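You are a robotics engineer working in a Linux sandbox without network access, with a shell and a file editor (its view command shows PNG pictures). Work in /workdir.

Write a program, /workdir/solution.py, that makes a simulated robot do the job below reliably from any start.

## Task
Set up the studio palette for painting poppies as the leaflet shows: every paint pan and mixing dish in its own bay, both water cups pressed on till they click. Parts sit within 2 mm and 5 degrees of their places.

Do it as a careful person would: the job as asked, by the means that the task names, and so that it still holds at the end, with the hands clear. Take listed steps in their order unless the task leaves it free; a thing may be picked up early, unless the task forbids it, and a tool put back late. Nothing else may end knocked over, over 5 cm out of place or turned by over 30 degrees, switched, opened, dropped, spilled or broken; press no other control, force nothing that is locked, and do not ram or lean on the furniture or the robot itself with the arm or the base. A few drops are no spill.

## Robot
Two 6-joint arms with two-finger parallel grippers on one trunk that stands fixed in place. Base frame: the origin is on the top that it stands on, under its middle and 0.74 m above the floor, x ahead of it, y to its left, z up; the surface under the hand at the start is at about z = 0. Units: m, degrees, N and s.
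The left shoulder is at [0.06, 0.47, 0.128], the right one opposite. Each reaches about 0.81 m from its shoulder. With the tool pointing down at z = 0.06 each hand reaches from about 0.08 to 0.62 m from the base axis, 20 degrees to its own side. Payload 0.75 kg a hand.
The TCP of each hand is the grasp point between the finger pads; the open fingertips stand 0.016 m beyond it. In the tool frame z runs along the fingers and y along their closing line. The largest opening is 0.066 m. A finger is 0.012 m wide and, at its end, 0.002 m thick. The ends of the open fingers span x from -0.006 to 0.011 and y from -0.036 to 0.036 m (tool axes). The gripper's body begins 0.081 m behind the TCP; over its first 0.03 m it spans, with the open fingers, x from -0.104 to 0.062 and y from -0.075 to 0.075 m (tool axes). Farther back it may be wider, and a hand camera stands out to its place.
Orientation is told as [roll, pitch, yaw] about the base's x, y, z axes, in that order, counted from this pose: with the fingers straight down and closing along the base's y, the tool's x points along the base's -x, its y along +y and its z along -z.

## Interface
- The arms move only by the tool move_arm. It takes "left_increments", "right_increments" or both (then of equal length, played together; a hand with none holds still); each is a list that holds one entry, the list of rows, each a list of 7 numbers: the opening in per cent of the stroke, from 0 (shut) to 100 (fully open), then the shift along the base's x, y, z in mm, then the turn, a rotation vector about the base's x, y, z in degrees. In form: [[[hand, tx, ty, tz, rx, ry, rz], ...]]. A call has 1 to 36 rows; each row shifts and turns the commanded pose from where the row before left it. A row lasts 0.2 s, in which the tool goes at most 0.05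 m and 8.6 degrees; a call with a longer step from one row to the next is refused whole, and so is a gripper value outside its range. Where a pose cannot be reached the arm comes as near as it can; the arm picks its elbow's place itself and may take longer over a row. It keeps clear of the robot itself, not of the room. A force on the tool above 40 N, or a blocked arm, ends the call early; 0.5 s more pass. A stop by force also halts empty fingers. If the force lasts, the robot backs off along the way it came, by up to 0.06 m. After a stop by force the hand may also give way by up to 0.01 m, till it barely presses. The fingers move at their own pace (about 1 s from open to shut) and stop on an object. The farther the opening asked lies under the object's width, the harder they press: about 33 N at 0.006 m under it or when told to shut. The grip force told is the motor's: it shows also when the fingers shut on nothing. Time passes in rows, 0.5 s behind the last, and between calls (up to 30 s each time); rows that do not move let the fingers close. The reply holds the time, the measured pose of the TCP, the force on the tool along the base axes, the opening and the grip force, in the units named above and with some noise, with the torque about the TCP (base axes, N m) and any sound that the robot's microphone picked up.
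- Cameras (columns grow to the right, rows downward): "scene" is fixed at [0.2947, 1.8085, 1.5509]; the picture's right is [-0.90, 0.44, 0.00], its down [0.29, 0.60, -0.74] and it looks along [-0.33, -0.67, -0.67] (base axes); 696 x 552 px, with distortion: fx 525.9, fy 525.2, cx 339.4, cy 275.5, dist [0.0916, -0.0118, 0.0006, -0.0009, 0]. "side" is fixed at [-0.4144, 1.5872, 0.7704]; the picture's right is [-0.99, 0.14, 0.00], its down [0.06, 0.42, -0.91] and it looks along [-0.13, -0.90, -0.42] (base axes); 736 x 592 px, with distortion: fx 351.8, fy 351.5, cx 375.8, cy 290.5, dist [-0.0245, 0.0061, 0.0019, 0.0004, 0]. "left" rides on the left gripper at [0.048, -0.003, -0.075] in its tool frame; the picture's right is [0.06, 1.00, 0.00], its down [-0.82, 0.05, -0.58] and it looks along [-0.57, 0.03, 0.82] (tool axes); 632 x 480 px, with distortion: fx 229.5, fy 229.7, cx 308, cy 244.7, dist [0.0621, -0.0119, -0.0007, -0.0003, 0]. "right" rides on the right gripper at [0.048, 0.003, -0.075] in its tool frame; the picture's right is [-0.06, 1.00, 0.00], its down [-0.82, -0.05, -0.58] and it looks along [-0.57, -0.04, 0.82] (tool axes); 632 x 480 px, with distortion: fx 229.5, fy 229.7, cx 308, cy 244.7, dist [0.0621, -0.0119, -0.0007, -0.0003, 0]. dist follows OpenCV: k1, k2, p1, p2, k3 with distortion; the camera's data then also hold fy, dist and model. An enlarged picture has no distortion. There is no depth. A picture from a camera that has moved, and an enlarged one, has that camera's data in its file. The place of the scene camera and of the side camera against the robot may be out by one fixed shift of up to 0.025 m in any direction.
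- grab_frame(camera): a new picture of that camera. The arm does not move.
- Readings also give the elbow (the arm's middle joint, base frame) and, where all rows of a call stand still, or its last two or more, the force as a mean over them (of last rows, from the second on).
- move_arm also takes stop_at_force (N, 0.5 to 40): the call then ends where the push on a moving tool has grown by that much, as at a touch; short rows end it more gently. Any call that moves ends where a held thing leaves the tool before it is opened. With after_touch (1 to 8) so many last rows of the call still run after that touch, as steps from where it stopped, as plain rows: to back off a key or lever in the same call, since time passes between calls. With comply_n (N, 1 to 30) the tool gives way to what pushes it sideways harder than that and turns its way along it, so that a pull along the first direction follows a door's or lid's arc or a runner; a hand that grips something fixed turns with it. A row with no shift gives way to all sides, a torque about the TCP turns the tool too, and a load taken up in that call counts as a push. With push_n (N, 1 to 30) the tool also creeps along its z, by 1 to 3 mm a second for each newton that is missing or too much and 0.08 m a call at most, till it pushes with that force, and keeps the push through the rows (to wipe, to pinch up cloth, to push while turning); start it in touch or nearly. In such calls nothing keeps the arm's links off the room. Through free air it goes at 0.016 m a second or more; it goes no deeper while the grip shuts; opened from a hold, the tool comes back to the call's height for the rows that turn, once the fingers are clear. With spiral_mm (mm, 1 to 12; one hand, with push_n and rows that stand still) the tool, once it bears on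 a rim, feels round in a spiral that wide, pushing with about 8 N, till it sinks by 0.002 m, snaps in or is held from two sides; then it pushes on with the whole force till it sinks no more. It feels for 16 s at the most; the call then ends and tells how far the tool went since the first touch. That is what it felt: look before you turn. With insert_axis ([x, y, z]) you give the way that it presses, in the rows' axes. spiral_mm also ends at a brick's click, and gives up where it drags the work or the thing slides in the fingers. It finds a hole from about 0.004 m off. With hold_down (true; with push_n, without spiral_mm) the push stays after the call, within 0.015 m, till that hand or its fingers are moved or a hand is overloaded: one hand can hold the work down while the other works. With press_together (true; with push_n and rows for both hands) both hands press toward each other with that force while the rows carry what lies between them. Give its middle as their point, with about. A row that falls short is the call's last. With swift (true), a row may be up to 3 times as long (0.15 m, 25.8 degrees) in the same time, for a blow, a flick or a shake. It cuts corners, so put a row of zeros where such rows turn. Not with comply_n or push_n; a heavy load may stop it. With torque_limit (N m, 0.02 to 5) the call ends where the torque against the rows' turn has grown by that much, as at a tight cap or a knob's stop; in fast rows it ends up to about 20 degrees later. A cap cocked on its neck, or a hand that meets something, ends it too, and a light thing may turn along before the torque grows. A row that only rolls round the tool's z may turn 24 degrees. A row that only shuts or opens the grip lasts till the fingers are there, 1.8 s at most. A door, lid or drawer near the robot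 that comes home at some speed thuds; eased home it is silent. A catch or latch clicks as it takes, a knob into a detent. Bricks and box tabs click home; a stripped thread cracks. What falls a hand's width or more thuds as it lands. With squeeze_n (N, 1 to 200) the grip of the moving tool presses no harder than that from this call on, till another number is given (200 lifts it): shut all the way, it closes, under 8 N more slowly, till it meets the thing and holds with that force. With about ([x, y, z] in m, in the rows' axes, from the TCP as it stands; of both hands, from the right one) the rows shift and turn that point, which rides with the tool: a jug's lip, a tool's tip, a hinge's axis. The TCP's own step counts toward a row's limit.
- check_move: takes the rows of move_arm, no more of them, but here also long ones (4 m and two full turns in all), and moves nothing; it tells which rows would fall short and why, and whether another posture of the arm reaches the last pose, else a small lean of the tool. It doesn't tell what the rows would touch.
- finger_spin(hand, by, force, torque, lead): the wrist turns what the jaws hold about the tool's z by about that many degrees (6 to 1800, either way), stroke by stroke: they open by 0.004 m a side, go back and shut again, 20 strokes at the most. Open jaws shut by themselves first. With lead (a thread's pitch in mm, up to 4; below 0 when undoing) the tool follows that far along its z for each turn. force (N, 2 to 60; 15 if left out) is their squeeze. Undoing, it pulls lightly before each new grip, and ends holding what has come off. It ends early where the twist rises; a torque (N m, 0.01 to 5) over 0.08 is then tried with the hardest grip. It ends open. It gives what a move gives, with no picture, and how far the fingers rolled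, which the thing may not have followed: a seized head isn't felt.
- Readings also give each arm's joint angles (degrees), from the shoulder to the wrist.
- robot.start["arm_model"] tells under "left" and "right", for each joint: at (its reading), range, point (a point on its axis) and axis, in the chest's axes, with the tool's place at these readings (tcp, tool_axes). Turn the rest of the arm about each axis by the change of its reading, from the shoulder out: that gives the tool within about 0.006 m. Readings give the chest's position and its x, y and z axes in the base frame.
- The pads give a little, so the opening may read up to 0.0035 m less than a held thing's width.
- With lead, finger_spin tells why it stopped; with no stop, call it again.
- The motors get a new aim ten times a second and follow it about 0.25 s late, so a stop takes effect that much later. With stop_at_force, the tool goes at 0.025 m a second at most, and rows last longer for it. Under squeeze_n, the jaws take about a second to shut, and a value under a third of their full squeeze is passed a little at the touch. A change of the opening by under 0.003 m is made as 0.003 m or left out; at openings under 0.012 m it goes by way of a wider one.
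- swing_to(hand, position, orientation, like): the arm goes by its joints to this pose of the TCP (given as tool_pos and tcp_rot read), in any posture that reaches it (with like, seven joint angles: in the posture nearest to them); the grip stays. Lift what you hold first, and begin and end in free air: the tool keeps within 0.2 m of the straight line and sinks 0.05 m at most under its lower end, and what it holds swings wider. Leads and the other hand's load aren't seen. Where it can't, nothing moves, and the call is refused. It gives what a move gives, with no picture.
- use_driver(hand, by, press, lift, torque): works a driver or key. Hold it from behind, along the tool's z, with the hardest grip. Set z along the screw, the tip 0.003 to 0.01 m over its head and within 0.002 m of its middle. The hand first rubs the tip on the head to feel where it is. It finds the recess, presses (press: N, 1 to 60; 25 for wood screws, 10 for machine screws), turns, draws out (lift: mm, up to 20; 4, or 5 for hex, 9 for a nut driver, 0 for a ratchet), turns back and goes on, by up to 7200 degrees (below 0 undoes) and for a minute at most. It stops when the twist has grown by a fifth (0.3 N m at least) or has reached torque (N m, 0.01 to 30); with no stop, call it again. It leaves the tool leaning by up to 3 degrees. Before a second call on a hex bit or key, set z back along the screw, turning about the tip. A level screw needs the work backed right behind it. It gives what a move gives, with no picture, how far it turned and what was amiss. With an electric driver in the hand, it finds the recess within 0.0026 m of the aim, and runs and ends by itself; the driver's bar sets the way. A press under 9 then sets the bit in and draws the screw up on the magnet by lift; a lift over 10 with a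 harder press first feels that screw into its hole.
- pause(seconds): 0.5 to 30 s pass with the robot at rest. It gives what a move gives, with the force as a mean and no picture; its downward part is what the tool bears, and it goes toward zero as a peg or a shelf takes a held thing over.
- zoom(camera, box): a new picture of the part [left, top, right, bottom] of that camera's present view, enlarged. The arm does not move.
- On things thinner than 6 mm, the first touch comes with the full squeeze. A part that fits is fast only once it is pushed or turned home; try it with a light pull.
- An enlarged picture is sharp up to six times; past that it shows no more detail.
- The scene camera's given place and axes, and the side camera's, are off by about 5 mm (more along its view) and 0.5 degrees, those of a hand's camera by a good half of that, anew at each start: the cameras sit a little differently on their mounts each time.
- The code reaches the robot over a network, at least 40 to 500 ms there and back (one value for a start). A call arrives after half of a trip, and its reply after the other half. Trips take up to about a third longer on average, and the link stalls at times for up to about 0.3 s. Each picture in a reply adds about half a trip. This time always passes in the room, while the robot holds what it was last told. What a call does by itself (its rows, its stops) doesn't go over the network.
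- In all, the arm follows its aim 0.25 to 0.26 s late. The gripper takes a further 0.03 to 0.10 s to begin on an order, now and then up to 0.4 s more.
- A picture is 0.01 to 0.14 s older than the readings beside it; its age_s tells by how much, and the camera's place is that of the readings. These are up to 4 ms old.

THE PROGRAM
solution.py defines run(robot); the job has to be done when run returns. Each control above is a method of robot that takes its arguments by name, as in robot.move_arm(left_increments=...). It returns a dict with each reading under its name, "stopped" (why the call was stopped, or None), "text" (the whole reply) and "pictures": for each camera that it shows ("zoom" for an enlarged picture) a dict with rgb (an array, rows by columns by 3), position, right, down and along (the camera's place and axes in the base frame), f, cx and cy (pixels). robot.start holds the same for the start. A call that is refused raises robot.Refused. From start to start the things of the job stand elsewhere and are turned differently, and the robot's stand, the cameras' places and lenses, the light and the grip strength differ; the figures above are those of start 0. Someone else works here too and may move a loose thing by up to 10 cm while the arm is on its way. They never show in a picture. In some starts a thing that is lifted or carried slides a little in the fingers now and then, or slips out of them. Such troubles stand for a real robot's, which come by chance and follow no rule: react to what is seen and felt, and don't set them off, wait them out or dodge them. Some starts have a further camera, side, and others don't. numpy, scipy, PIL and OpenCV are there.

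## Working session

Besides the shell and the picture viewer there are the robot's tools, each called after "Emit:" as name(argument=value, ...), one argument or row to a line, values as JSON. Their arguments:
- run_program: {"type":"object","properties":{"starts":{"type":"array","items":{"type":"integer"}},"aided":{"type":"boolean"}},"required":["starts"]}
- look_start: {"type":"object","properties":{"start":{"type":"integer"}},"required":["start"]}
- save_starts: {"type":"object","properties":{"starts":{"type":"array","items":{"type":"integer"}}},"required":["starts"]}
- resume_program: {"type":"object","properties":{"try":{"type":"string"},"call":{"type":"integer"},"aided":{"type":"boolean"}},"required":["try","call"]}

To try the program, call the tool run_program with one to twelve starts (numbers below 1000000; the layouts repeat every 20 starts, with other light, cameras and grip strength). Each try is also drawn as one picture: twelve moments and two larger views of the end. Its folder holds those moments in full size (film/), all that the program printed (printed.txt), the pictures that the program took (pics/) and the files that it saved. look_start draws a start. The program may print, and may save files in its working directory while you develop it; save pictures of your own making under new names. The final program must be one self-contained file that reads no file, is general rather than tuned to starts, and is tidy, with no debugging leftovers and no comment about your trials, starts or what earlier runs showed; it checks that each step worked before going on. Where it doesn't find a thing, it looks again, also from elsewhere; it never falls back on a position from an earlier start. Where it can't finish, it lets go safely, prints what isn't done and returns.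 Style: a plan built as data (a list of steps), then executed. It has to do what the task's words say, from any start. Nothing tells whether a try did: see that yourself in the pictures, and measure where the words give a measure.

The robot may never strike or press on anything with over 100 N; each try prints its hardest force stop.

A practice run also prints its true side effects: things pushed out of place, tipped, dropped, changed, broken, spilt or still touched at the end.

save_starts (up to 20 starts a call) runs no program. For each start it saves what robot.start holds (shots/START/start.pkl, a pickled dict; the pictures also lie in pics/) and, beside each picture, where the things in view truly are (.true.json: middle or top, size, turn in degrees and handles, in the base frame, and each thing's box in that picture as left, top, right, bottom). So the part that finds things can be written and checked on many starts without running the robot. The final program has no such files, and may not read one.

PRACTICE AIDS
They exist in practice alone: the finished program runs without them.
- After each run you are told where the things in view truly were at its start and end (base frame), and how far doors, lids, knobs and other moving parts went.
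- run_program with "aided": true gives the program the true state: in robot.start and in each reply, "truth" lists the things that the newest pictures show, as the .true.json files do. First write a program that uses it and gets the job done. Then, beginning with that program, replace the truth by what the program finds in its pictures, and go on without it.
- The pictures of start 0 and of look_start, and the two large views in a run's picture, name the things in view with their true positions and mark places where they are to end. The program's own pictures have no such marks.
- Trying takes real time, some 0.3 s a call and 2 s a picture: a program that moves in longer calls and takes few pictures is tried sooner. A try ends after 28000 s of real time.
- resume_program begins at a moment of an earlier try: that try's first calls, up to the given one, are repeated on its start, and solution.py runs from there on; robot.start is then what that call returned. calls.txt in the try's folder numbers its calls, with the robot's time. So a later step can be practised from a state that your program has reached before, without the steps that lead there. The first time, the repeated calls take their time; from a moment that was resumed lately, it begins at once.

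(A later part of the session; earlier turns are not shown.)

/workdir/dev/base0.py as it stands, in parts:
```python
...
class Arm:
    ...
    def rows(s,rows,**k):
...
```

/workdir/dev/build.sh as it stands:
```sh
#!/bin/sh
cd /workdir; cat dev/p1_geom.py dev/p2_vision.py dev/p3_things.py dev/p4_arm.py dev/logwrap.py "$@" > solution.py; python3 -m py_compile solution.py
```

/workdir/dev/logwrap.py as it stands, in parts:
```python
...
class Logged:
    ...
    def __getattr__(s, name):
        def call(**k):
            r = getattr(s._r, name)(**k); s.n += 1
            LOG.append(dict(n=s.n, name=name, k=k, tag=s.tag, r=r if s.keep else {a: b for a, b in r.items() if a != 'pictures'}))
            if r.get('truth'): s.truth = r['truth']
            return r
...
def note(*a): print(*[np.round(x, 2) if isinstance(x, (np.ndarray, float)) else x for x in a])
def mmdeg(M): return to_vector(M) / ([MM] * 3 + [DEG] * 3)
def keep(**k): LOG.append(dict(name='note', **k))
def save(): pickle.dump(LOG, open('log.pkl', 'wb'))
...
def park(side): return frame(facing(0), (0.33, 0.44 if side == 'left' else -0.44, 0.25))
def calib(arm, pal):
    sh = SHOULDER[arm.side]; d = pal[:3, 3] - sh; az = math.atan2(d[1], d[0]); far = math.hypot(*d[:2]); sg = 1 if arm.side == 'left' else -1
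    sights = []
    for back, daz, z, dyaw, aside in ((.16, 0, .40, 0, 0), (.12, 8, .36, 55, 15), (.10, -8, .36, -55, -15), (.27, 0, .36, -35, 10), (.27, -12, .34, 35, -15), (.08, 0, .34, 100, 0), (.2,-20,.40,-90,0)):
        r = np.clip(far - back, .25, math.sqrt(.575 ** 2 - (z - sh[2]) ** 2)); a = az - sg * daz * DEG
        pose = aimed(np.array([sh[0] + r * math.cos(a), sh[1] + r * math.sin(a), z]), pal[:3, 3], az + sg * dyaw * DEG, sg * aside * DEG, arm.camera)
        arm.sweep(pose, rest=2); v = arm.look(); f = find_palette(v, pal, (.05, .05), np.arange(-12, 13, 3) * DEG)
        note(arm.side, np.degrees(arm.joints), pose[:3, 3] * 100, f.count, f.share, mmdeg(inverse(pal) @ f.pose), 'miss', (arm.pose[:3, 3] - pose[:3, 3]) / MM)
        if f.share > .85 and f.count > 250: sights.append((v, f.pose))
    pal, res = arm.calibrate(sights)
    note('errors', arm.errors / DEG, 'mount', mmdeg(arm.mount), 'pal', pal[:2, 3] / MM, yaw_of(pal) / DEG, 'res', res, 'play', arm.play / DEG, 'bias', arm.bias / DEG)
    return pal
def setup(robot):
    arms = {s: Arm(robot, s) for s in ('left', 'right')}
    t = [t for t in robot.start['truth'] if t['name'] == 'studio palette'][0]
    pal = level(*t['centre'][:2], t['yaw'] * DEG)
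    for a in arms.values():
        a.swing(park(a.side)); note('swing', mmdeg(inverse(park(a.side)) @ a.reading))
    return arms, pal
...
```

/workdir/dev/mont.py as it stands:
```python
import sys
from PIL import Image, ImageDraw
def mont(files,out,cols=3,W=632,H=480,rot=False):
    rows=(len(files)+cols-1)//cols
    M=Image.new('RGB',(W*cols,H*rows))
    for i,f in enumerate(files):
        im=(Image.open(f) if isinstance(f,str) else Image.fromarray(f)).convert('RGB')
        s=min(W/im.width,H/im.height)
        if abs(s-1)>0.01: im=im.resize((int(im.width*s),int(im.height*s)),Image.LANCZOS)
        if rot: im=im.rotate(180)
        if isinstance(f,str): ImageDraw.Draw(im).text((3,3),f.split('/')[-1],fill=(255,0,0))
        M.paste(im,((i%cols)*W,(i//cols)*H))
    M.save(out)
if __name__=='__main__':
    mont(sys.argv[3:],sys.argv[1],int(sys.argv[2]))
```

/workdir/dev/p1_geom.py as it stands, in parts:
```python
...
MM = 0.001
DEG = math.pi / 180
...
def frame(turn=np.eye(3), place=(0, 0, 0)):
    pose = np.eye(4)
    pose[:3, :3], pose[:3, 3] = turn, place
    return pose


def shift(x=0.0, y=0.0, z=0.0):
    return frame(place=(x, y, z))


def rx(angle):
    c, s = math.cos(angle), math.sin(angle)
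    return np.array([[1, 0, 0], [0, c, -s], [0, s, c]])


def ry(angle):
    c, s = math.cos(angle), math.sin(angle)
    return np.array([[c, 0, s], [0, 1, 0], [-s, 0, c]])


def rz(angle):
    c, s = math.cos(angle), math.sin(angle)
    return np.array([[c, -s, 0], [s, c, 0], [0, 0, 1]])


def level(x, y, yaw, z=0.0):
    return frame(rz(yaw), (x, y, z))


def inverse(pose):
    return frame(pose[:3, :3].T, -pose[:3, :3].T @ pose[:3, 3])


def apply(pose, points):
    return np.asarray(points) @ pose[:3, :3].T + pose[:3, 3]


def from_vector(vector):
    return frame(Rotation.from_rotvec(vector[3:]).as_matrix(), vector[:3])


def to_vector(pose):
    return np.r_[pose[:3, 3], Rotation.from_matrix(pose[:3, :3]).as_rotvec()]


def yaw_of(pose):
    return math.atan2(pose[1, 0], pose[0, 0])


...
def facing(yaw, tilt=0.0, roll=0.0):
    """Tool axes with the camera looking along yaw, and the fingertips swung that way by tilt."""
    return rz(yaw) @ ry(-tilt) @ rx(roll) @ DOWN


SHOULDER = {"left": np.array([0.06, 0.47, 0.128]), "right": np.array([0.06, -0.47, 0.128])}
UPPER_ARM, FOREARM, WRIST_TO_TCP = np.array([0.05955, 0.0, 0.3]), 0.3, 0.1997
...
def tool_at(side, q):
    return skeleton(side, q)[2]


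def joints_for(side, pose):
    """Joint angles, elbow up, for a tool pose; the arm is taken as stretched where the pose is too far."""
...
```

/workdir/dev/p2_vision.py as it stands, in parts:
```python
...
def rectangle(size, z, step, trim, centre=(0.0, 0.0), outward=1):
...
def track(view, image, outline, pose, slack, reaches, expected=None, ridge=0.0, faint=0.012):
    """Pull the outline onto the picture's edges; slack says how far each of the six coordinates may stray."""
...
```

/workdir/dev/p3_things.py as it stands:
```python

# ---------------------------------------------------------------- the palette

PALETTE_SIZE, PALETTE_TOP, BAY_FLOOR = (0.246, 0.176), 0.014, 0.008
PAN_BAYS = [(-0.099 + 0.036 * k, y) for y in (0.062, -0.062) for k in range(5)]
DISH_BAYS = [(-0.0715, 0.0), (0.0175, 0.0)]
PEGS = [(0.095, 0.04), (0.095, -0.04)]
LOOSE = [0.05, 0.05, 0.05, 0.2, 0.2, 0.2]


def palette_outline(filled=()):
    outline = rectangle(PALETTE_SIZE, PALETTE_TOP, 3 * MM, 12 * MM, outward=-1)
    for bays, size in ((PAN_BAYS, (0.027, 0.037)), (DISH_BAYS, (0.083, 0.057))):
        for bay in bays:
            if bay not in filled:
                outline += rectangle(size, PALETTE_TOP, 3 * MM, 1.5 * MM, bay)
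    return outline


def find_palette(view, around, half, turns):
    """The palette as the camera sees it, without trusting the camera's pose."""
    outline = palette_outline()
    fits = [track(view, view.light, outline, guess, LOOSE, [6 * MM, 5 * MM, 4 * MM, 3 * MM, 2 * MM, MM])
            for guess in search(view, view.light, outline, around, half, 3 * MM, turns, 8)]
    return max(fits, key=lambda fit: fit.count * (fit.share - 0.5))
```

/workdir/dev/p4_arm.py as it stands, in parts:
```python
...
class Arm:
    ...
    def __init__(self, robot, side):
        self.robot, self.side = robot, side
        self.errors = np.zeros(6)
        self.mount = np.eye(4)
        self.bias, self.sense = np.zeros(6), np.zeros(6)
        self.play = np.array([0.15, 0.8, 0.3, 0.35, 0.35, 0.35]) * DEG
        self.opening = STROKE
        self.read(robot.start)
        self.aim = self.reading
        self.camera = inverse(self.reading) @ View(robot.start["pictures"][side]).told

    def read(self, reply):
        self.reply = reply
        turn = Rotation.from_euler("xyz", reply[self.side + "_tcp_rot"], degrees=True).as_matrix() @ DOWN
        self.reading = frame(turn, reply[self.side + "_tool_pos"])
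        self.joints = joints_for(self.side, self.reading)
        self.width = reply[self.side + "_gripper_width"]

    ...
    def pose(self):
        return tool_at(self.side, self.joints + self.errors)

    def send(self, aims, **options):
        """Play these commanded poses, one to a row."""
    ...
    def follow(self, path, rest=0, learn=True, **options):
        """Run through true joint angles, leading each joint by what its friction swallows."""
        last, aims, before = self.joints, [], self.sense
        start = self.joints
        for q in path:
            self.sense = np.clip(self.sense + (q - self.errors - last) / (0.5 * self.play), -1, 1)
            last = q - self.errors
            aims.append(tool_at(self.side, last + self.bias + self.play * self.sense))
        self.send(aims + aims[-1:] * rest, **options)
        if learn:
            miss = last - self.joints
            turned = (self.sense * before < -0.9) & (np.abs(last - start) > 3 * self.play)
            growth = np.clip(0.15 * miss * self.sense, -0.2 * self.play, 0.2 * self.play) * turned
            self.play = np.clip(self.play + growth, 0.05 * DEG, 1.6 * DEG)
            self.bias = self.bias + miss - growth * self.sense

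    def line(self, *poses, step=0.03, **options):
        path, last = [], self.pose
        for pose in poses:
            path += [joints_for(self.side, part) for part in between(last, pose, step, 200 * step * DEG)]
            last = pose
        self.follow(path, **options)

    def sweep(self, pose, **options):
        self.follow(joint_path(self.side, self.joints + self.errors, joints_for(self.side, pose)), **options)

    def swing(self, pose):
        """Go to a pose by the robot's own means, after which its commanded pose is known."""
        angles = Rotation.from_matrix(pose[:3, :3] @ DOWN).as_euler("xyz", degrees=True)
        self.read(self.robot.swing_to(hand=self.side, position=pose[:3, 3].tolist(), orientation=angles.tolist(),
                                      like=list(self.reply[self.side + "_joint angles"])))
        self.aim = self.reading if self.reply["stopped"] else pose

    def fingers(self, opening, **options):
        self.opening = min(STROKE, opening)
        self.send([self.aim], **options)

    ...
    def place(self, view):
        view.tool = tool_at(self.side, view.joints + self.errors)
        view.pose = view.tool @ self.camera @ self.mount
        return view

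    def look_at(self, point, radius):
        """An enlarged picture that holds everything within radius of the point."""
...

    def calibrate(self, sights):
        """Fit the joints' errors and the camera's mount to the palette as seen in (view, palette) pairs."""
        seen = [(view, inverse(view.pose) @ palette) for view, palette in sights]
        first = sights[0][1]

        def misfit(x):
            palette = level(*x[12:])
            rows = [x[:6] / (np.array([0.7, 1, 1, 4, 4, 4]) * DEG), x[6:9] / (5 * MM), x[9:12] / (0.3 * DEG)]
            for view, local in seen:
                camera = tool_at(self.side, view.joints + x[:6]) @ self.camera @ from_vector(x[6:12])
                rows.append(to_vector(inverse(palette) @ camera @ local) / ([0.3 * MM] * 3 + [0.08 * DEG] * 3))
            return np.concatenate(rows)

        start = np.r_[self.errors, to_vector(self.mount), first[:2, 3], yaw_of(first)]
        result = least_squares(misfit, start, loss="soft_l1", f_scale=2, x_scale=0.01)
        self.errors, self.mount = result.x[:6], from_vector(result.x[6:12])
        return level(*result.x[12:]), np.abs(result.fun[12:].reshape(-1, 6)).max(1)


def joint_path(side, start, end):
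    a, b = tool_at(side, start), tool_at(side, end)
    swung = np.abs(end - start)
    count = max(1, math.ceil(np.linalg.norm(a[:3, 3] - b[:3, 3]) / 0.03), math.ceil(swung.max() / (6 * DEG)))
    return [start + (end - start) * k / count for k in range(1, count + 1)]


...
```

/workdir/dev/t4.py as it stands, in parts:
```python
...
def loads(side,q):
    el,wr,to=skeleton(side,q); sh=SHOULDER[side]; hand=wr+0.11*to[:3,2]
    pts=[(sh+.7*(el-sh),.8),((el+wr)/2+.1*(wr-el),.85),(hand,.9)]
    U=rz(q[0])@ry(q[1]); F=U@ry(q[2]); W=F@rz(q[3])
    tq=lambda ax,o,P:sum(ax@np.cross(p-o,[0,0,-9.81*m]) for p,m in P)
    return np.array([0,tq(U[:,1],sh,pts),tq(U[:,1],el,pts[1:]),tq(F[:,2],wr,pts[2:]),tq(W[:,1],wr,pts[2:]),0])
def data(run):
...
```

```bash
cd /workdir; cat > dev/t5.py <<'E'
exec(open('dev/t4.py').read().split("for run in (")[0])
def fk2(side,q,y):
    U=Rotation.from_rotvec([y[3],y[4],0]).as_matrix()@rz(q[0])@ry(q[1]); e=SHOULDER[side]+y[:3]+U@(UPPER_ARM+[0,0,y[5]])
    F=U@ry(q[2]); w=e+(FOREARM+y[6])*F[:,2]; H=F@rz(q[3])@ry(q[4])@rz(q[5]); return frame(H,w+WRIST_TO_TCP*H[:,2])
import sys
for run in ('005_start8','005_start11','005_start6'):
  S0,cam,pal=data(run)
  if run=='005_start8': S0=S0+data('008_start8')[0]
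  for side in('left','right'):
   S=[s for s in S0 if s[0]==side]; TQ=[loads(s,q) for s,q,_ in S]; Q0=np.mean([q for _,q,_ in S],0)
   p0=np.r_[pal[:2,3],yaw_of(pal)]
   for mode in ('base','base+sag','base+tilt','base+len','base+gain','base+gain+sag+tilt+len'):
    on=lambda k,v:v if k in mode else v*1e-4
    sig=np.r_[np.array([1,1,1,4,4,4])*DEG,[5*MM]*3,[.3*DEG]*3,.3*MM,.3*MM,.3*DEG,[on('sag',.3*DEG)]*4,[5*MM]*3,[on('tilt',.5*DEG)]*2,[on('len',3*MM)]*2,[on('gain',.02)]*6]
    def misfit(z):
        x=z*sig; P=level(*(p0+x[12:15])); rows=[z]; C=cam[side]@from_vector(x[6:12]); iP=inverse(P)
        for (s,q,loc),tq in zip(S,TQ):
            d=x[:6]+np.r_[0,x[15:19],0]*(tq-[0,7,4.4,0,0,0])+x[26:32]*(q-Q0)
            M=iP@fk2(s,q+d,x[19:26])@C@loc
            rows.append(np.r_[M[:3,3],M[2,1],M[0,2],M[1,0]]/([.3*MM]*3+[.08*DEG]*3))
        return np.concatenate(rows)
    r=least_squares(misfit,np.zeros(32),loss='soft_l1',f_scale=2,max_nfev=15); x=r.x*sig
    print(run[4:],side,f'{mode:10s}',round(r.cost,1),'off',x[:3]/DEG,'base',x[19:22]/MM,*[f'{k} {v}' for k,v in(('sag',x[15:19]/DEG),('tilt',x[22:24]/DEG),('len',x[24:26]/MM),('gain',x[26:32]*100)) if k in mode])
E
time python3 dev/t5.py
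```

```text
start8 left base       32.0 off [ 0.85 -0.14 -0.25] base [-6.43  7.25  0.29]
start8 left base+sag   31.6 off [ 0.86 -0.09 -0.31] base [-6.58  7.36 -0.05] sag [-0.01 -0.02 -0.09 -0.04]
start8 left base+tilt  26.0 off [ 0.89  0.11 -0.29] base [-7.13  7.17  0.55] tilt [-0.27  0.02]
start8 left base+len   29.3 off [ 0.86 -0.13 -0.26] base [-5.66  6.04  0.05] len [-0.91 -0.93]
start8 left base+gain  30.0 off [ 0.87 -0.04 -0.26] base [-6.65  7.43  0.55] gain [-0.22 -0.24 -0.21  0.09 -0.16  0.03]
start8 left base+gain+sag+tilt+len 21.7 off [ 0.87  0.03 -0.28] base [-5.5   5.03  0.66] sag [ 0.02 -0.07 -0.08  0.03] tilt [-0.24  0.03] len [-1.87 -1.54] gain [ 0.18  0.1   0.19 -0.08 -0.03  0.05]
start8 right base       35.5 off [-1.11 -0.41  0.3 ] base [-3.33 -5.08  2.08]
start8 right base+sag   32.8 off [-1.12 -0.33  0.2 ] base [-3.59 -5.32  1.47] sag [-0.01  0.06 -0.14 -0.2 ]
start8 right base+tilt  22.5 off [-1.15 -0.28  0.27] base [-4.   -4.85  2.2 ] tilt [0.2 0.1]
start8 right base+len   35.3 off [-1.11 -0.4   0.3 ] base [-3.2  -4.88  2.06] len [-0.24 -0.14]
start8 right base+gain  32.6 off [-1.1  -0.46  0.32] base [-3.22 -5.04  1.65] gain [ 0.23 -0.06 -0.04  0.13  0.04  0.03]
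start8 right base+gain+sag+tilt+len 20.9 off [-1.15 -0.35  0.21] base [-3.13 -3.67  1.86] sag [ 0.03  0.   -0.1  -0.05] tilt [0.18 0.1 ] len [-0.93 -1.05] gain [ 0.34  0.01  0.29 -0.1   0.1   0.02]
start11 left base       25.0 off [ 0.82  0.12 -0.06] base [-9.1   2.34  0.59]
start11 left base+sag   23.9 off [ 0.82  0.13 -0.1 ] base [-9.16  2.41  0.65] sag [ 0.   -0.03 -0.14  0.1 ]
start11 left base+tilt  18.6 off [ 0.85  0.29 -0.06] base [-9.05  2.28  0.08] tilt [-0.07 -0.27]
start11 left base+len   24.3 off [ 0.85  0.09 -0.07] base [-9.22  1.96  0.2 ] len [ 0.49 -0.33]
start11 left base+gain  25.4 off [ 0.88  0.26 -0.17] base [-9.75  2.59  1.39] gain [-0.05 -0.15 -0.1   0.47 -0.17  0.06]
start11 left base+gain+sag+tilt+len 16.4 off [ 0.82  0.31 -0.11] base [-8.42  1.85  0.43] sag [-0.05 -0.03 -0.11  0.01] tilt [ 0.04 -0.2 ] len [-0.1  -0.76] gain [-0.11  0.5   0.09  0.06  0.1   0.05]
start11 right base       19.5 off [-0.37 -0.13  0.08] base [ 0.92 -3.88  2.72]
start11 right base+sag   18.8 off [-0.38 -0.04  0.  ] base [ 0.7  -4.23  3.09] sag [-0.01  0.01 -0.01  0.03]
start11 right base+tilt  19.4 off [-0.37 -0.15  0.09] base [ 0.92 -3.87  2.76] tilt [-0.02  0.02]
start11 right base+len   18.9 off [-0.38 -0.14  0.09] base [ 1.06 -3.6   2.64] len [-0.44 -0.09]
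start11 right base+gain  18.5 off [-0.38 -0.08  0.01] base [ 0.75 -4.15  2.79] gain [ 0.02 -0.13 -0.07 -0.   -0.12 -0.01]
start11 right base+gain+sag+tilt+len 17.8 off [-0.38 -0.2  -0.01] base [ 1.47 -2.91  2.74] sag [ 0.01  0.04 -0.06 -0.02] tilt [-0.06  0.05] len [-1.11 -0.81] gain [ 0.2   0.09  0.24 -0.02  0.01 -0.01]
start6 left base       37.0 off [ 0.03 -0.13 -0.21] base [ 0.46 -2.68 -0.94]
start6 left base+sag   36.4 off [ 0.03 -0.23 -0.15] base [ 0.66 -3.08 -1.11] sag [ 0.01 -0.04  0.06  0.02]
start6 left base+tilt  9.8 off [-0.03 -0.2  -0.26] base [ 0.35 -2.38 -0.05] tilt [-0.01  0.38]
start6 left base+len   37.0 off [ 0.03 -0.13 -0.21] base [ 0.54 -2.8  -0.95] len [-0.12 -0.08]
start6 left base+gain  35.7 off [ 0.04 -0.12 -0.26] base [ 0.42 -2.72 -0.98] gain [-0.18  0.14  0.08 -0.15  0.04 -0.06]
start6 left base+gain+sag+tilt+len 9.2 off [-0.02 -0.18 -0.38] base [ 0.09 -1.99 -0.16] sag [ 0.01  0.   -0.02 -0.03] tilt [0.07 0.42] len [ 0.15 -0.06] gain [-0.19 -0.2   0.04  0.1   0.04 -0.03]
start6 right base       14.2 off [-0.27  0.11 -0.28] base [-2.86 -1.34  1.84]
start6 right base+sag   13.6 off [-0.27  0.2  -0.36] base [-2.96 -1.69  2.15] sag [-0.01 -0.    0.   -0.  ]
start6 right base+tilt  13.7 off [-0.27  0.11 -0.27] base [-2.92 -1.31  1.9 ] tilt [0.01 0.04]
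start6 right base+len   14.2 off [-0.27  0.11 -0.28] base [-2.83 -1.28  1.83] len [-0.04 -0.04]
start6 right base+gain  13.1 off [-0.27  0.25 -0.46] base [-3.08 -1.97  2.13] gain [-0.06 -0.02  0.14  0.    0.13 -0.04]
start6 right base+gain+sag+tilt+len 11.4 off [-0.27  0.25 -0.59] base [-2.56 -0.6   1.91] sag [ 0.01 -0.03 -0.01 -0.01] tilt [-0.04  0.08] len [-0.51 -1.5 ] gain [ 0.06  0.08  0.43 -0.01  0.33 -0.04]
real	0m17.506s
user	0m17.493s
sys	0m0.073s
```

```bash
cd /workdir; python3 - <<'E'
import re
s=open('dev/p4_arm.py').read()
s=s.replace("        self.mount = np.eye(4)\n","        self.base, self.mount = np.eye(4), np.eye(4)\n")
s=s.replace("""        return tool_at(self.side, self.joints + self.errors)

""","""        return self.tool(self.joints)

    def tool(self, q):
        \"\"\"Where the tool truly is when the joints read q.\"\"\"
        return self.base @ tool_at(self.side, q + self.errors)

    def solve(self, pose):
        \"\"\"What the joints read when the tool truly is at that pose.\"\"\"
        return joints_for(self.side, inverse(self.base) @ pose) - self.errors

""")
s=s.replace("Run through true joint angles","Run through joint readings").replace("(q - self.errors - last)","(q - last)").replace("last = q - self.errors","last = q")
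s=s.replace("path += [joints_for(self.side, part) for","path += [self.solve(part) for")
s=s.replace("joint_path(self.side, self.joints + self.errors, joints_for(self.side, pose))","joint_path(self.side, self.joints, self.solve(pose))")
s=s.replace("view.tool = tool_at(self.side, view.joints + self.errors)","view.tool = self.tool(view.joints)")
a=s.index("    def calibrate"); b=s.index("def joint_path")
s=s[:a]+'''    def calibrate(self, sights, palette):
        """Fit the arm's stand, joint errors and camera mount to (joint readings, palette in the camera) pairs."""
        spread = np.r_[np.array([8, 8, 3]) * MM, np.array([0.3, 0.3, 1.5, 0.5, 0.5, 3, 3, 3]) * DEG,
                       [4 * MM] * 3, [0.3 * DEG] * 3]
        foot = shift(*SHOULDER[self.side])

        def unpack(z):
            x = z * spread
            return foot @ from_vector(x[:6]) @ inverse(foot), np.r_[0, x[6:11]], from_vector(x[11:])

        def misfit(z):
            base, errors, mount = unpack(z)
            rows = [z]
            for q, seen in sights:
                miss = inverse(palette) @ base @ tool_at(self.side, q + errors) @ self.camera @ mount @ seen
                rows.append(to_vector(miss) / ([0.25 * MM] * 3 + [0.06 * DEG] * 3))
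            return np.concatenate(rows)

        result = least_squares(misfit, least_squares(misfit, np.zeros(17)).x, loss="soft_l1", f_scale=2, max_nfev=20)
        self.base, self.errors, self.mount = unpack(result.x)
        return np.abs(result.fun[17:].reshape(-1, 6)).max(1)


'''+s[b:]
open('dev/p4_arm.py','w').write(s)
s=open('dev/logwrap.py').read()
s=s.replace("""        note(arm.side, np.degrees(arm.joints), pose[:3, 3] * 100, f.count, f.share, mmdeg(inverse(pal) @ f.pose), 'miss', (arm.pose[:3, 3] - pose[:3, 3]) / MM)
        if f.share > .85 and f.count > 250: sights.append((v, f.pose))
    pal, res = arm.calibrate(sights)
    note('errors', arm.errors / DEG, 'mount', mmdeg(arm.mount), 'pal', pal[:2, 3] / MM, yaw_of(pal) / DEG, 'res', res, 'play', arm.play / DEG, 'bias', arm.bias / DEG)""",
"""        if f.share > .85 and f.count > 250: sights.append((v.joints, inverse(v.pose) @ f.pose)); res = arm.calibrate(sights, pal)
        else: note('bad view', f.count, f.share)
    note(arm.side, 'errors', arm.errors / DEG, 'mount', mmdeg(arm.mount), 'res', res, 'play', arm.play / DEG, 'bias', arm.bias / DEG)""")
s=s.replace("a.swing(park(a.side)); note('swing', mmdeg(inverse(park(a.side)) @ a.reading))","a.swing(park(a.side))")
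s=s.replace("            if r.get('truth')","            if r.get('stopped'): print('  STOPPED', s.n, r['stopped'])\n            if r.get('truth')")
open('dev/logwrap.py','w').write(s)
E
cat > dev/e5.py <<'E'
def grip(tilt, flip=0, tip=0.0078):
    R = facing(flip * math.pi, tilt)
    return frame(R, np.array([0, 0, tip + 0.005 * abs(math.sin(tilt))]) - R @ [0.003, 0, 0.016])
def okq(arm, pose):
    q = arm.solve(pose) / DEG
    return q[2] > 42 and 12 < q[4] < 120 and abs(q[3]) < 100 and abs(q[5]) < 165
def pan_outline(view, pose):
    o = rectangle((0.033, 0.023)[::-1], 0.016, 0.7 * MM, 2.5 * MM)
    eye = apply(inverse(pose), view.pose[:3, 3])
    o.points[((eye - o.points) * o.normals).sum(1) < 0, 2] = 0.015
    return o
def pale(view): return view.rgb.min(2) / np.percentile(view.rgb.min(2), 90)
FLAT = [.02, .02, .001, .3 * DEG, .3 * DEG, .3]
def see_pan(view, pose, slack, reaches=(3 * MM, 2 * MM, MM, .5 * MM)):
    return track(view, pale(view), pan_outline(view, pose), pose, slack, reaches)
def run(robot):
    robot = Logged(robot)
    try:
        arms, pal = setup(robot)
        best = None
        for t in robot.start['truth']:
            if 'pan' not in t['name']: continue
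            P = level(*t['centre'][:2], t['yaw'] * DEG)
            for s, a in arms.items():
                for k in (0, 1):
                    for fl in (0, 1):
                        tilt = 20 * DEG; Pk = P @ level(0, 0, k * math.pi)
                        bays = [b for b in PAN_BAYS if okq(a, pal @ shift(*b, .012) @ grip(tilt, fl)) and abs(a.solve(pal @ shift(*b, .012) @ grip(tilt, fl))[5])<1.6]
                        if okq(a, Pk @ grip(tilt)) and bays and P[0, 3] < .45:
                            c = len(bays) - abs(a.solve(Pk @ grip(tilt))[5]) + 3 * ('grey' in t['name'])
                            if best is None or c > best[0]: best = (c, t['name'], a, Pk, fl, bays, tilt)
        _, name, A, P, fl, bays, tilt = best; note(name, A.side, fl, bays)
        calib(A, pal); keep(cal=(A.side, A.base, A.errors, A.mount, A.camera))
        G = grip(tilt)
        A.sweep(shift(z=.09) @ P @ G); A.line(shift(z=.04) @ P @ G, rest=2)
        v = A.look_at(P[:3, 3] + [0, 0, .016], .035); f = see_pan(v, P, FLAT, (5 * MM, 3 * MM, 2 * MM, MM, .5 * MM)); note('pan', f.count, f.share, mmdeg(inverse(P) @ f.pose)); keep(view=v.pose, tool=v.tool, part=f.pose)
        P = level(*f.pose[:2, 3], yaw_of(f.pose))
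        for z in (.012, 0):
            A.line(shift(z=z) @ P @ G, step=.006, rest=1); note(' down', mmdeg(inverse(shift(z=z) @ P @ G) @ A.pose))
        A.fingers(0, squeeze_n=20); A.send([A.aim] * 3); note('width', A.width, A.reply[A.side + '_grasp_force'])
        v = A.look_at(P[:3, 3] + [0, 0, .016], .035); f = see_pan(v, P, FLAT); note('gripped', f.count, f.share, mmdeg(inverse(P) @ f.pose)); keep(view=v.pose, tool=v.tool, part=f.pose)
        H = inverse(v.tool) @ f.pose
        A.line(shift(z=.06) @ A.pose)
        rng = np.random.default_rng(1); flip = level(0, 0, fl * math.pi)
        HS = [1 * MM, .5 * MM, 1 * MM, 1 * DEG, 2 * DEG, 1 * DEG]
        def measure(bay, tag):
            nonlocal pal, H
            v = A.look_at(apply(pal, [*bay, .02]), .05)
            f = see_pan(v, v.tool @ H, HS); g = track(v, v.light, palette_outline([bay]), pal, [.01, .01, .5 * MM, .15 * DEG, .15 * DEG, .1], (3 * MM, 1.5 * MM, .7 * MM))
            dH = mmdeg(inverse(H) @ inverse(v.tool) @ f.pose); H = inverse(v.tool) @ f.pose; dp = mmdeg(inverse(pal) @ g.pose); pal = g.pose
            rel = inverse(pal @ shift(*bay, BAY_FLOOR) @ flip) @ f.pose; keep(view=v.pose, tool=v.tool, part=f.pose, pal=pal, bay=bay, what=tag)
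            note(f'  {tag:6s} rel', mmdeg(rel), 'slip', dH, 'pal', dp[[0, 1, 2, 5]], f'{f.share:.2f} {g.share:.2f} {g.count}')
        for trial in range(12):
            bay = bays[(trial // 3) % len(bays)]; mode = trial % 3
            at = lambda x, y, z, a=0, b=0: pal @ shift(*bay, BAY_FLOOR) @ flip @ frame(ry(a * DEG) @ rx(-b * DEG), np.array([x, y, z]) * MM) @ inverse(H)
            sx, sy = rng.choice([-1, 1], 2); note('trial', trial, 'mode', mode, bay, sx, sy)
            try:
                A.sweep(at(0, 0, 45)); A.line(at(0, 0, 22), step=.008, rest=2); measure(bay, 'hover')
                if mode == 0:
                    A.line(at(0, 0, 10), step=.003); note('  near', mmdeg(inverse(at(0, 0, 10) @ H) @ A.pose @ H))
                    A.line(at(0, 0, -2), step=.002, learn=False, rest=2)
                if mode == 1:
                    A.line(at(-2 * sx, -2 * sy, 11, 4 * sx, 3 * sy), step=.003); note('  near', mmdeg(inverse(at(-2 * sx, -2 * sy, 11, 4 * sx, 3 * sy) @ H) @ A.pose @ H))
                    A.line(at(-2 * sx, -2 * sy, 4.5, 4 * sx, 3 * sy), at(2 * sx, 2 * sy, 3, 4 * sx, 3 * sy), step=.001, learn=False, rest=1); measure(bay, 'corner')
                    A.line(at(1 * sx, 1 * sy, -3), step=.001, learn=False, rest=2)
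                if mode == 2:
                    A.line(at(1.5 * sx, 1.5 * sy, 10), step=.003); A.line(at(1.5 * sx, 1.5 * sy, 5), step=.002, learn=False); measure(bay, 'rim')
                    t0 = A.reply['t']
                    try: A.send([A.aim] * 2, push_n=10, spiral_mm=4, insert_axis=[0, 0, -1])
                    finally: note('  spiral', A.reply['t'] - t0, [l for l in A.reply['text'].split('\n') if not l.startswith(('left', 'right', 'chest', 't:'))])
            except Halted as e: pass
            measure(bay, 'end'); note('  force', np.array(A.reply[A.side + '_force']), 'cmd-read', (A.aim[:3, 3] - A.reading[:3, 3]) / MM)
            A.line(shift(z=.03) @ A.pose, step=.008)
    finally: save()
E
dev/build.sh dev/e5.py
```

```text
(no output)
```

Emit:
run_program(
  starts=[8,6],
  aided=true,
)

```text
start 8: the program crashed; ended at 42 s after 18 calls; force stops 0; side effects: none; picture: runs/009_start8/film.png
truly, at the start (base frame, m): studio palette middle [0.376, -0.011, 0.01], turned -90.0 degrees; scarlet paint pan middle [0.187, -0.064, 0.008], turned -152.0 degrees; rose paint pan middle [0.207, 0.007, 0.008], turned -20.0 degrees; sienna paint pan middle [0.496, 0.249, 0.008], turned -100.0 degrees; orange paint pan middle [0.456, -0.399, 0.008], turned 104.0 degrees; lemon paint pan middle [0.099, 0.119, 0.008], turned 73.0 degrees; grey paint pan middle [0.148, -0.312, 0.008], turned -99.0 degrees; ultramarine paint pan middle [0.361, -0.241, 0.008], turned -118.0 degrees; turquoise paint pan middle [0.237, 0.334, 0.008], turned 4.0 degrees; sap green paint pan middle [0.241, 0.199, 0.008], turned 138.0 degrees; violet paint pan middle [0.113, -0.135, 0.008], turned -17.0 degrees; plain mixing dish middle [0.332, 0.271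, 0.008], turned 58.0 degrees; divided mixing dish middle [0.433, -0.29, 0.008], turned -96.0 degrees; clip-on water cup middle [0.196, -0.149, 0.019], turned -93.0 degrees; clip-on water cup middle [0.221, 0.073, 0.019], turned 174.0 degrees; palette leaflet middle [0.593, -0.034, 0.133], turned -89.0 degrees
truly, at the end (base frame, m): studio palette middle [0.376, -0.011, 0.01], turned -90.0 degrees; scarlet paint pan middle [0.187, -0.064, 0.008], turned -152.0 degrees; rose paint pan middle [0.207, 0.007, 0.008], turned -20.0 degrees; sienna paint pan middle [0.496, 0.249, 0.008], turned -100.0 degrees; orange paint pan middle [0.456, -0.399, 0.008], turned 104.0 degrees; lemon paint pan middle [0.099, 0.119, 0.008], turned 73.0 degrees; grey paint pan middle [0.148, -0.312, 0.008], turned -99.0 degrees; ultramarine paint pan middle [0.361, -0.241, 0.008], turned -118.0 degrees; turquoise paint pan middle [0.237, 0.334, 0.008], turned 4.0 degrees; sap green paint pan middle [0.241, 0.199, 0.008], turned 138.0 degrees; violet paint pan middle [0.113, -0.135, 0.008], turned -17.0 degrees; plain mixing dish middle [0.332, 0.271, 0.008], turned 58.0 degrees; divided mixing dish middle [0.433, -0.29, 0.008], turned -96.0 degrees; clip-on water cup middle [0.196, -0.149, 0.019], turned -93.0 degrees; clip-on water cup middle [0.221, 0.073, 0.019], turned 174.0 degrees; medium poppy stem middle [0.396, 0.452, 0.076], turned -90.0 degrees
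grey paint pan right 1 [(-0.02700000000000001, 0.062), (0.00899999999999998, 0.062), (0.044999999999999984, 0.062), (-0.099, -0.062), (-0.063, -0.062), (-0.02700000000000001, -0.062), (0.00899999999999998, -0.062), (0.044999999999999984, -0.062)]
right errors [ 0.   -0.49  0.24  3.73 -1.18 -0.92] mount [ 0.83 -1.37 -0.62 -0.3  -0.16 -0.13] res [1.03 1.13 0.19 1.86 0.22 1.11 1.36] play [0.16 0.66 0.42 0.22 0.25 0.25] bias [ 0.05 -0.75 -0.34  0.04 -0.11  0.24]
  STOPPED 18 stopped in row 10 (right hand): the arm was blocked (upper arm on something outside); the commanded pose is now the measured one
Traceback (most recent call last):
  File "solution.py", line 566, in run
    A.sweep(shift(z=.09) @ P @ G); A.line(shift(z=.04) @ P @ G, rest=2)
    ~~~~~~~^^^^^^^^^^^^^^^^^^^^^^
  File "solution.py", line 414, in sweep
    self.follow(joint_path(self.side, self.joints, self.solve(pose)), **options)
    ~~~~~~~~~~~^^^^^^^^^^^^^^^^^^^^^^^^^^^^^^^^^^^^^^^^^^^^^^^^^^^^^^^^^^^^^^^^^
  File "solution.py", line 398, in follow
    self.send(aims + aims[-1:] * rest, **options)
    ~~~~~~~~~^^^^^^^^^^^^^^^^^^^^^^^^^^^^^^^^^^^^
  File "solution.py", line 388, in send
    raise Halted(self.reply["stopped"])
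<run_path>.Halted: stopped in row 10 (right hand): the arm was blocked (upper arm on something outside); the commanded pose is now the measured one

start 6: the program ran to its end; ended at 261 s after 126 calls; force stops 0; side effects: pan green is still touched; picture: runs/009_start6/film.png
truly, at the start (base frame, m): studio palette middle [0.309, 0.02, 0.01], turned -2.0 degrees; scarlet paint pan middle [0.329, -0.165, 0.008], turned 46.0 degrees; rose paint pan middle [0.454, 0.371, 0.008], turned -101.0 degrees; sienna paint pan middle [0.193, 0.261, 0.008], turned 97.0 degrees; orange paint pan middle [0.402, -0.245, 0.008], turned -84.0 degrees; lemon paint pan middle [0.238, 0.169, 0.008], turned 146.0 degrees; grey paint pan middle [0.147, -0.326, 0.008], turned -175.0 degrees; ultramarine paint pan middle [0.189, -0.153, 0.008], turned -139.0 degrees; turquoise paint pan middle [0.35, 0.352, 0.008], turned 124.0 degrees; sap green paint pan middle [0.449, 0.296, 0.008], turned -11.0 degrees; violet paint pan middle [0.332, -0.229, 0.008], turned 130.0 degrees; plain mixing dish middle [0.458, 0.194, 0.008], turned -1.0 degrees; divided mixing dish middle [0.509, -0.351, 0.008], turned 137.0 degrees; clip-on water cup middle [0.608, 0.266, 0.019], turned 155.0 degrees; clip-on water cup middle [0.145, -0.22, 0.019], turned 140.0 degrees; palette leaflet middle [0.642, -0.015, 0.133], turned -90.0 degrees
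truly, at the end (base frame, m): studio palette middle [0.304, 0.028, 0.01], turned -3.0 degrees; scarlet paint pan middle [0.329, -0.165, 0.008], turned 46.0 degrees; rose paint pan middle [0.454, 0.371, 0.008], turned -101.0 degrees; sienna paint pan middle [0.193, 0.261, 0.008], turned 97.0 degrees; orange paint pan middle [0.402, -0.245, 0.008], turned -84.0 degrees; lemon paint pan middle [0.238, 0.169, 0.008], turned 146.0 degrees; grey paint pan middle [0.147, -0.326, 0.008], turned -175.0 degrees; ultramarine paint pan middle [0.189, -0.153, 0.008], turned -139.0 degrees; turquoise paint pan middle [0.35, 0.352, 0.008], turned 124.0 degrees; sap green paint pan middle [0.316, 0.093, 0.04], turned -5.0 degrees; violet paint pan middle [0.332, -0.229, 0.008], turned 130.0 degrees; plain mixing dish middle [0.458, 0.194, 0.008], turned -1.0 degrees; divided mixing dish middle [0.509, -0.351, 0.008], turned 137.0 degrees; clip-on water cup middle [0.608, 0.266, 0.019], turned 155.0 degrees; clip-on water cup middle [0.145, -0.22, 0.019], turned 140.0 degrees; palette leaflet middle [0.642, -0.015, 0.133], turned -90.0 degrees
orner rel [ 2.89 -0.09  5.12  3.1  -5.37  0.62] slip [ 0.61  0.05 -0.11  0.07 -1.01  0.02] pal [-0.08 -0.12 -0.15 -0.01] 1.00 0.84 207
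  end    rel [ 3.49 -2.1   5.39 -0.8  -0.89  0.05] slip [ 0.03  0.02  0.06  0.09 -0.27  0.01] pal [-0.05  0.02  0.2   0.  ] 1.00 0.81 206
  force [ 2.  -4.6  3.9] cmd-read [0.1 1.7 6.4]
trial 8 mode 2 (-0.02700000000000001, 0.062) 1 1
  hover  rel [-0.42 -0.19 21.55  0.    1.02 -0.15] slip [-0.65 -0.05  0.14 -0.2   1.07 -0.04] pal [ 0.18  0.18 -0.06  0.  ] 1.00 0.73 198
  rim    rel [ 2.91  1.31  5.44  0.05 -0.72 -0.02] slip [ 0.41 -0.05 -0.01 -0.12 -0.84 -0.05] pal [-0.15 -0.16 -0.06 -0.02] 1.00 0.86 201
  spiral 17.6 ['the left tool went since the first touch: [-0.0037, 0.0021, -0.0037]']
  end    rel [ 0.96 -0.21  3.39 -0.91 -7.47 -2.88] slip [-0.21  0.17  1.69  1.26 -5.31 -0.27] pal [-0.73  1.13  0.01 -0.16] 0.69 0.83 212
  force [-2.9  1.6 11.9] cmd-read [5.3 2.9 5.6]
trial 9 mode 0 (0.00899999999999998, 0.062) -1 -1
  hover  rel [ 3.01 -2.96 22.28  0.52 -3.14  0.77] slip [ 1.13  0.11  0.25  0.41 -3.1   0.2 ] pal [-0.4   2.07  0.08 -0.46] 1.00 0.76 128
  near [-1.96 -0.12 -0.53 -0.25  0.12  0.14]
  end    rel [ 2.12 -0.47  4.79 -0.31 -4.77 -0.21] slip [ 1.74  0.01  0.38 -0.08 -4.7  -0.16] pal [ 0.12 -0.07 -0.05  0.01] 1.00 0.88 130
  force [-3.5  2.  16.4] cmd-read [ 6.3 -4.9  9.2]
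trial 10 mode 1 (0.00899999999999998, 0.062) 1 1
  hover  rel [ 1.03 -1.06 19.45 -0.13  0.6  -0.11] slip [ 0.1  -0.01 -0.21  0.01  0.17  0.09] pal [-0.05  0.13 -0.02  0.05] 1.00 0.82 120
  near [-0.7  -0.26 -0.56  0.12  0.26 -0.05]
  corner rel [ 1.22  0.11  3.12 -2.99  4.08 -0.07] slip [-0.04 -0.01  0.04 -0.02 -0.05 -0.03] pal [-0.05 -0.04 -0.02 -0.02] 1.00 0.86 119
  end    rel [ 1.61 -0.06  2.04  0.13 -0.56 -0.35] slip [ 0.02  0.    0.02  0.06 -0.03 -0.05] pal [0.32 0.2  0.08 0.  ] 1.00 0.85 125
  force [ 0.   0.6 14.1] cmd-read [ 3.8 -5.4 11.3]
trial 11 mode 2 (0.00899999999999998, 0.062) 1 1
  hover  rel [ 1.64  0.56 21.26 -0.01  0.14  0.26] slip [-0.01  0.03 -0.   -0.    0.09  0.08] pal [-0.23 -0.17  0.05 -0.01] 0.99 0.71 128
  rim    rel [ 2.07  1.42  6.23  0.24 -0.09 -0.06] slip [-0.01 -0.    0.    0.1  -0.04  0.09] pal [ 0.07 -0.06 -0.04  0.  ] 0.99 0.82 114
  spiral 18.0 ['the left tool went since the first touch: [-0.0033, 0.0039, -0.0001]']
  end    rel [ 1.31  0.04  1.75 -0.02 -0.14 -1.37] slip [-0.04 -0.01  0.03  0.   -0.03 -0.05] pal [-3.85  4.07 -0.14 -0.1 ] 0.99 0.85 134
  force [-10.6  13.7  14.8] cmd-read [ 6.8 -8.9 19.3]
```

```bash
cd /workdir; sed -e 's/  */ /g' runs/009_start6/printed.txt | head -62; python3 dev/mont.py v/a.png 3 $(ls runs/009_start6/pics/*zoom.png | sed -n '2p;3p;4p;6p;7p;10p')
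```

```text
sap green paint pan left 0 [(-0.099, 0.062), (-0.063, 0.062), (-0.02700000000000001, 0.062), (0.00899999999999998, 0.062), (0.044999999999999984, 0.062), (-0.099, -0.062), (-0.063, -0.062), (-0.02700000000000001, -0.062), (0.00899999999999998, -0.062), (0.044999999999999984, -0.062)]
left errors [ 0. -0.12 -0.23 0.73 0.75 -1.89] mount [-0.46 3.59 -3.61 -0.1 0.06 0.02] res [0.46 0.68 1.24 0.81 1.43 0.66 0.63] play [0.1 0.54 0.16 0.26 0.18 0.25] bias [ 0.22 -0.5 -0.46 -0.32 0.05 0.15]
pan 134 0.82 [-1.99 0.17 1.57 0.04 -0.07 0.59]
 down [-0.31 -0.66 0.65 0.04 -0.16 0.01]
 down [-0.09 -0.74 -0.02 0.27 -0.35 0.3 ]
width 0.04 19.6
gripped 112 1.0 [ 0.41 1.79 1.13 -0.09 0.08 0.15]
trial 0 mode 0 (-0.099, 0.062) -1 1
 hover rel [ 1.93 -2.72 25.19 -0.63 -0.14 -0.08] slip [ 0.03 -0.04 -0.08 -0.14 0.13 -0.07] pal [-0.05 0.18 0.37 0.03] 1.00 0.76 215
 near [ 0.22 0.17 -1.14 -0.12 0.12 0.06]
 end rel [ 2.55 -0.82 4.77 -0.33 -3.89 -0.33] slip [ 1.49 -0. 0.33 -0.21 -3.77 -0.12] pal [-0.08 0.29 0.09 -0.04] 0.97 0.84 308
 force [-2.4 7.4 13.7] cmd-read [ 0.2 -1.1 -3. ]
trial 1 mode 1 (-0.099, 0.062) 1 1
 hover rel [-0.99 -2.12 24.21 -0.45 3.71 -0.43] slip [-1.48 -0.03 -0.12 0.04 3.56 0.03] pal [ 0.12 -0.03 0.04 0.04] 1.00 0.79 185
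 near [-0.64 0.5 -0.89 0.45 -0.04 0.1 ]
 corner rel [ 1.83 -0.39 4.36 -2.94 0.43 0.06] slip [ 1.41 0.04 0.28 0.11 -3.63 0.05] pal [-0.18 -0.13 0.03 -0.07] 0.99 0.83 266
 end rel [ 1.72 -0.15 0.48 -0.29 -0.36 -0.01] slip [ 0.16 -0.01 -0.07 -0. -0.2 -0.03] pal [ 0.09 0.26 -0.18 0.03] 1.00 0.85 276
 force [-2.7 9.7 3.9] cmd-read [ 1.8 -3.5 2.7]
trial 2 mode 2 (-0.099, 0.062) -1 -1
 hover rel [-1.4 -1.28 22.97 -0.32 4. -0.09] slip [-1.59 -0. -0.17 -0.07 3.95 0. ] pal [ 0.21 0.17 -0. -0.12] 1.00 0.79 179
 rim rel [ 1.04 -1.15 5.27 0.29 -4.11 -0.1 ] slip [ 1.64 0.05 0.23 0.13 -3.98 0.06] pal [-0.15 -0.06 0.16 -0.02] 0.99 0.84 307
 STOPPED 49 stopped in row 2 (left hand): it sank and bears again, or is held from two sides; the commanded pose is now the measured one
 spiral 9.9 ['the left tool went since the first touch: [0.0005, 0.0008, -0.0041]', 'stopped in row 2 (left hand): it sank and bears again, or is held from two sides; the commanded pose is now the measured one']
 end rel [ 1.64 -0.22 1.39 0.39 -4.34 0.19] slip [-0. -0.04 0.22 -0.22 0.03 0.43] pal [-0.14 0.04 -0.29 -0.03] 0.94 0.86 319
 force [-1. 1.8 0.9] cmd-read [0. 0. 0.]
trial 3 mode 0 (-0.063, 0.062) 1 1
 hover rel [-1.89 -2.55 23.5 -0.79 3.48 -0.61] slip [-1.57 -0.17 0.01 -0.67 3.58 -0.56] pal [-0.02 0.05 0.34 0.08] 1.00 0.80 186
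 near [-0.55 0.44 0.74 -0.07 -0.1 -0.01]
 end rel [-0.27 0.14 1.07 -0.18 0.79 -0.21] slip [-0.32 -0.03 -0.13 -0.13 0.87 -0.06] pal [-0.23 -0.23 -0.12 -0.06] 1.00 0.85 255
 force [-2. 2.2 10.2] cmd-read [ 0.6 2. -6.8]
trial 4 mode 1 (-0.063, 0.062) -1 -1
 hover rel [ 0.34 -0.47 22.98 -0.07 -0.49 -0.08] slip [ 0.09 0.01 0.03 0.09 -0.13 -0.06] pal [-0. 0.42 0.09 0.01] 1.00 0.72 234
 near [ 0.4 -0.61 -0.52 -0.1 0.21 0.04]
 corner rel [ 0.34 0.01 3.17 3.51 -4.27 0.35] slip [ 0.09 0.04 -0.13 0.09 0. 0.08] pal [ 0.01 0.07 -0.16 -0.03] 1.00 0.85 275
 end rel [ 1.93 -0.49 1.55 -0.48 -4.12 -0.61] slip [ 1.48 -0.15 0.36 -0.57 -3.84 -0.56] pal [ 0. -0.06 -0.11 -0.01] 0.98 0.82 279
 force [ 1.8 -6.6 0.2] cmd-read [-0.4 -0.9 2.9]
trial 5 mode 2 (-0.063, 0.062) 1 -1
 hover rel [-2.24 -1.64 24.28 -0.01 3.46 0.78] slip [-1.43 0.1 -0.08 0.42 3.31 0.44] pal [0.14 0.02 0.24 0.06] 1.00 0.74 194
 rim rel [ 1.23 -1.56 5.32 0.06 1.37 0.14] slip [-0.61 0.02 -0.12 -0. 1.58 0.06] pal [-0.14 -0. -0.11 -0.04] 1.00 0.79 244
 spiral 17.7 ['the left tool went since the first touch: [-0.0015, 0.0012, -0.004]']
 end rel [ 0.26 -0.29 1.57 0.27 -0.24 -0.1 ] slip [ 0.51 -0.08 0.26 -0.25 -1.35 -0.01] pal [ 0. -0.17 -0.1 -0.01] 1.00 0.85 281
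 force [-3.9 12.9 9.2] cmd-read [ 0.7 -0.3 0.4]
trial 6 mode 0 (-0.02700000000000001, 0.062) -1 1
 hover rel [ 0. -1.53 22.3 -0.48 1.08 -0.22] slip [-0.63 -0.03 0.1 -0.19 1.19 -0.06] pal [-0.13 -0.19 0. 0.09] 1.00 0.68 201
 near [ 0.11 -0.09 0.99 0.27 -0.1 -0.52]
 end rel [ 0.82 -0.57 4.07 -0.45 -0.24 -0.42] slip [ 0.31 -0.08 0.05 -0.48 0. -0.24] pal [ 0.11 0.07 0.04 -0.01] 1.00 0.84 206
 force [-4.1 1.1 17.5] cmd-read [ 3.5 4.3 -3.5]
trial 7 mode 1 (-0.02700000000000001, 0.062) -1 -1
 hover rel [-0.13 -0.05 22.3 0.1 0.99 -0.26] slip [-0.46 -0.05 0.03 0.06 0.96 0.09] pal [-0.01 0.15 0.07 0.01] 1.00 0.69 190
 near [ 1.34 1.36 -0.49 0.33 -0.06 0.54]
 corner rel [ 2.89 -0.09 5.12 3.1 -5.37 0.62] slip [ 0.61 0.05 -0.11 0.07 -1.01 0.02] pal [-0.08 -0.12 -0.15 -0.01] 1.00 0.84 207
 end rel [ 3.49 -2.1 5.39 -0.8 -0.89 0.05] slip [ 0.03 0.02 0.06 0.09 -0.27 0.01] pal [-0.05 0.02 0.2 0. ] 1.00 0.81 206
 force [ 2. -4.6 3.9] cmd-read [0.1 1.7 6.4]
trial 8 mode 2 (-0.02700000000000001, 0.062) 1 1
 hover rel [-0.42 -0.19 21.55 0. 1.02 -0.15] slip [-0.65 -0.05 0.14 -0.2 1.07 -0.04] pal [ 0.18 0.18 -0.06 0. ] 1.00 0.73 198
 rim rel [ 2.91 1.31 5.44 0.05 -0.72 -0.02] slip [ 0.41 -0.05 -0.01 -0.12 -0.84 -0.05] pal [-0.15 -0.16 -0.06 -0.02] 1.00 0.86 201
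 spiral 17.6 ['the left tool went since the first touch: [-0.0037, 0.0021, -0.0037]']
 end rel [ 0.96 -0.21 3.39 -0.91 -7.47 -2.88] slip [-0.21 0.17 1.69 1.26 -5.31 -0.27] pal [-0.73 1.13 0.01 -0.16] 0.69 0.83 212
 force [-2.9 1.6 11.9] cmd-read [5.3 2.9 5.6]
trial 9 mode 0 (0.00899999999999998, 0.062) -1 -1
 hover rel [ 3.01 -2.96 22.28 0.52 -3.14 0.77] slip [ 1.13 0.11 0.25 0.41 -3.1 0.2 ] pal [-0.4 2.07 0.08 -0.46] 1.00 0.76 128
 near [-1.96 -0.12 -0.53 -0.25 0.12 0.14]
```

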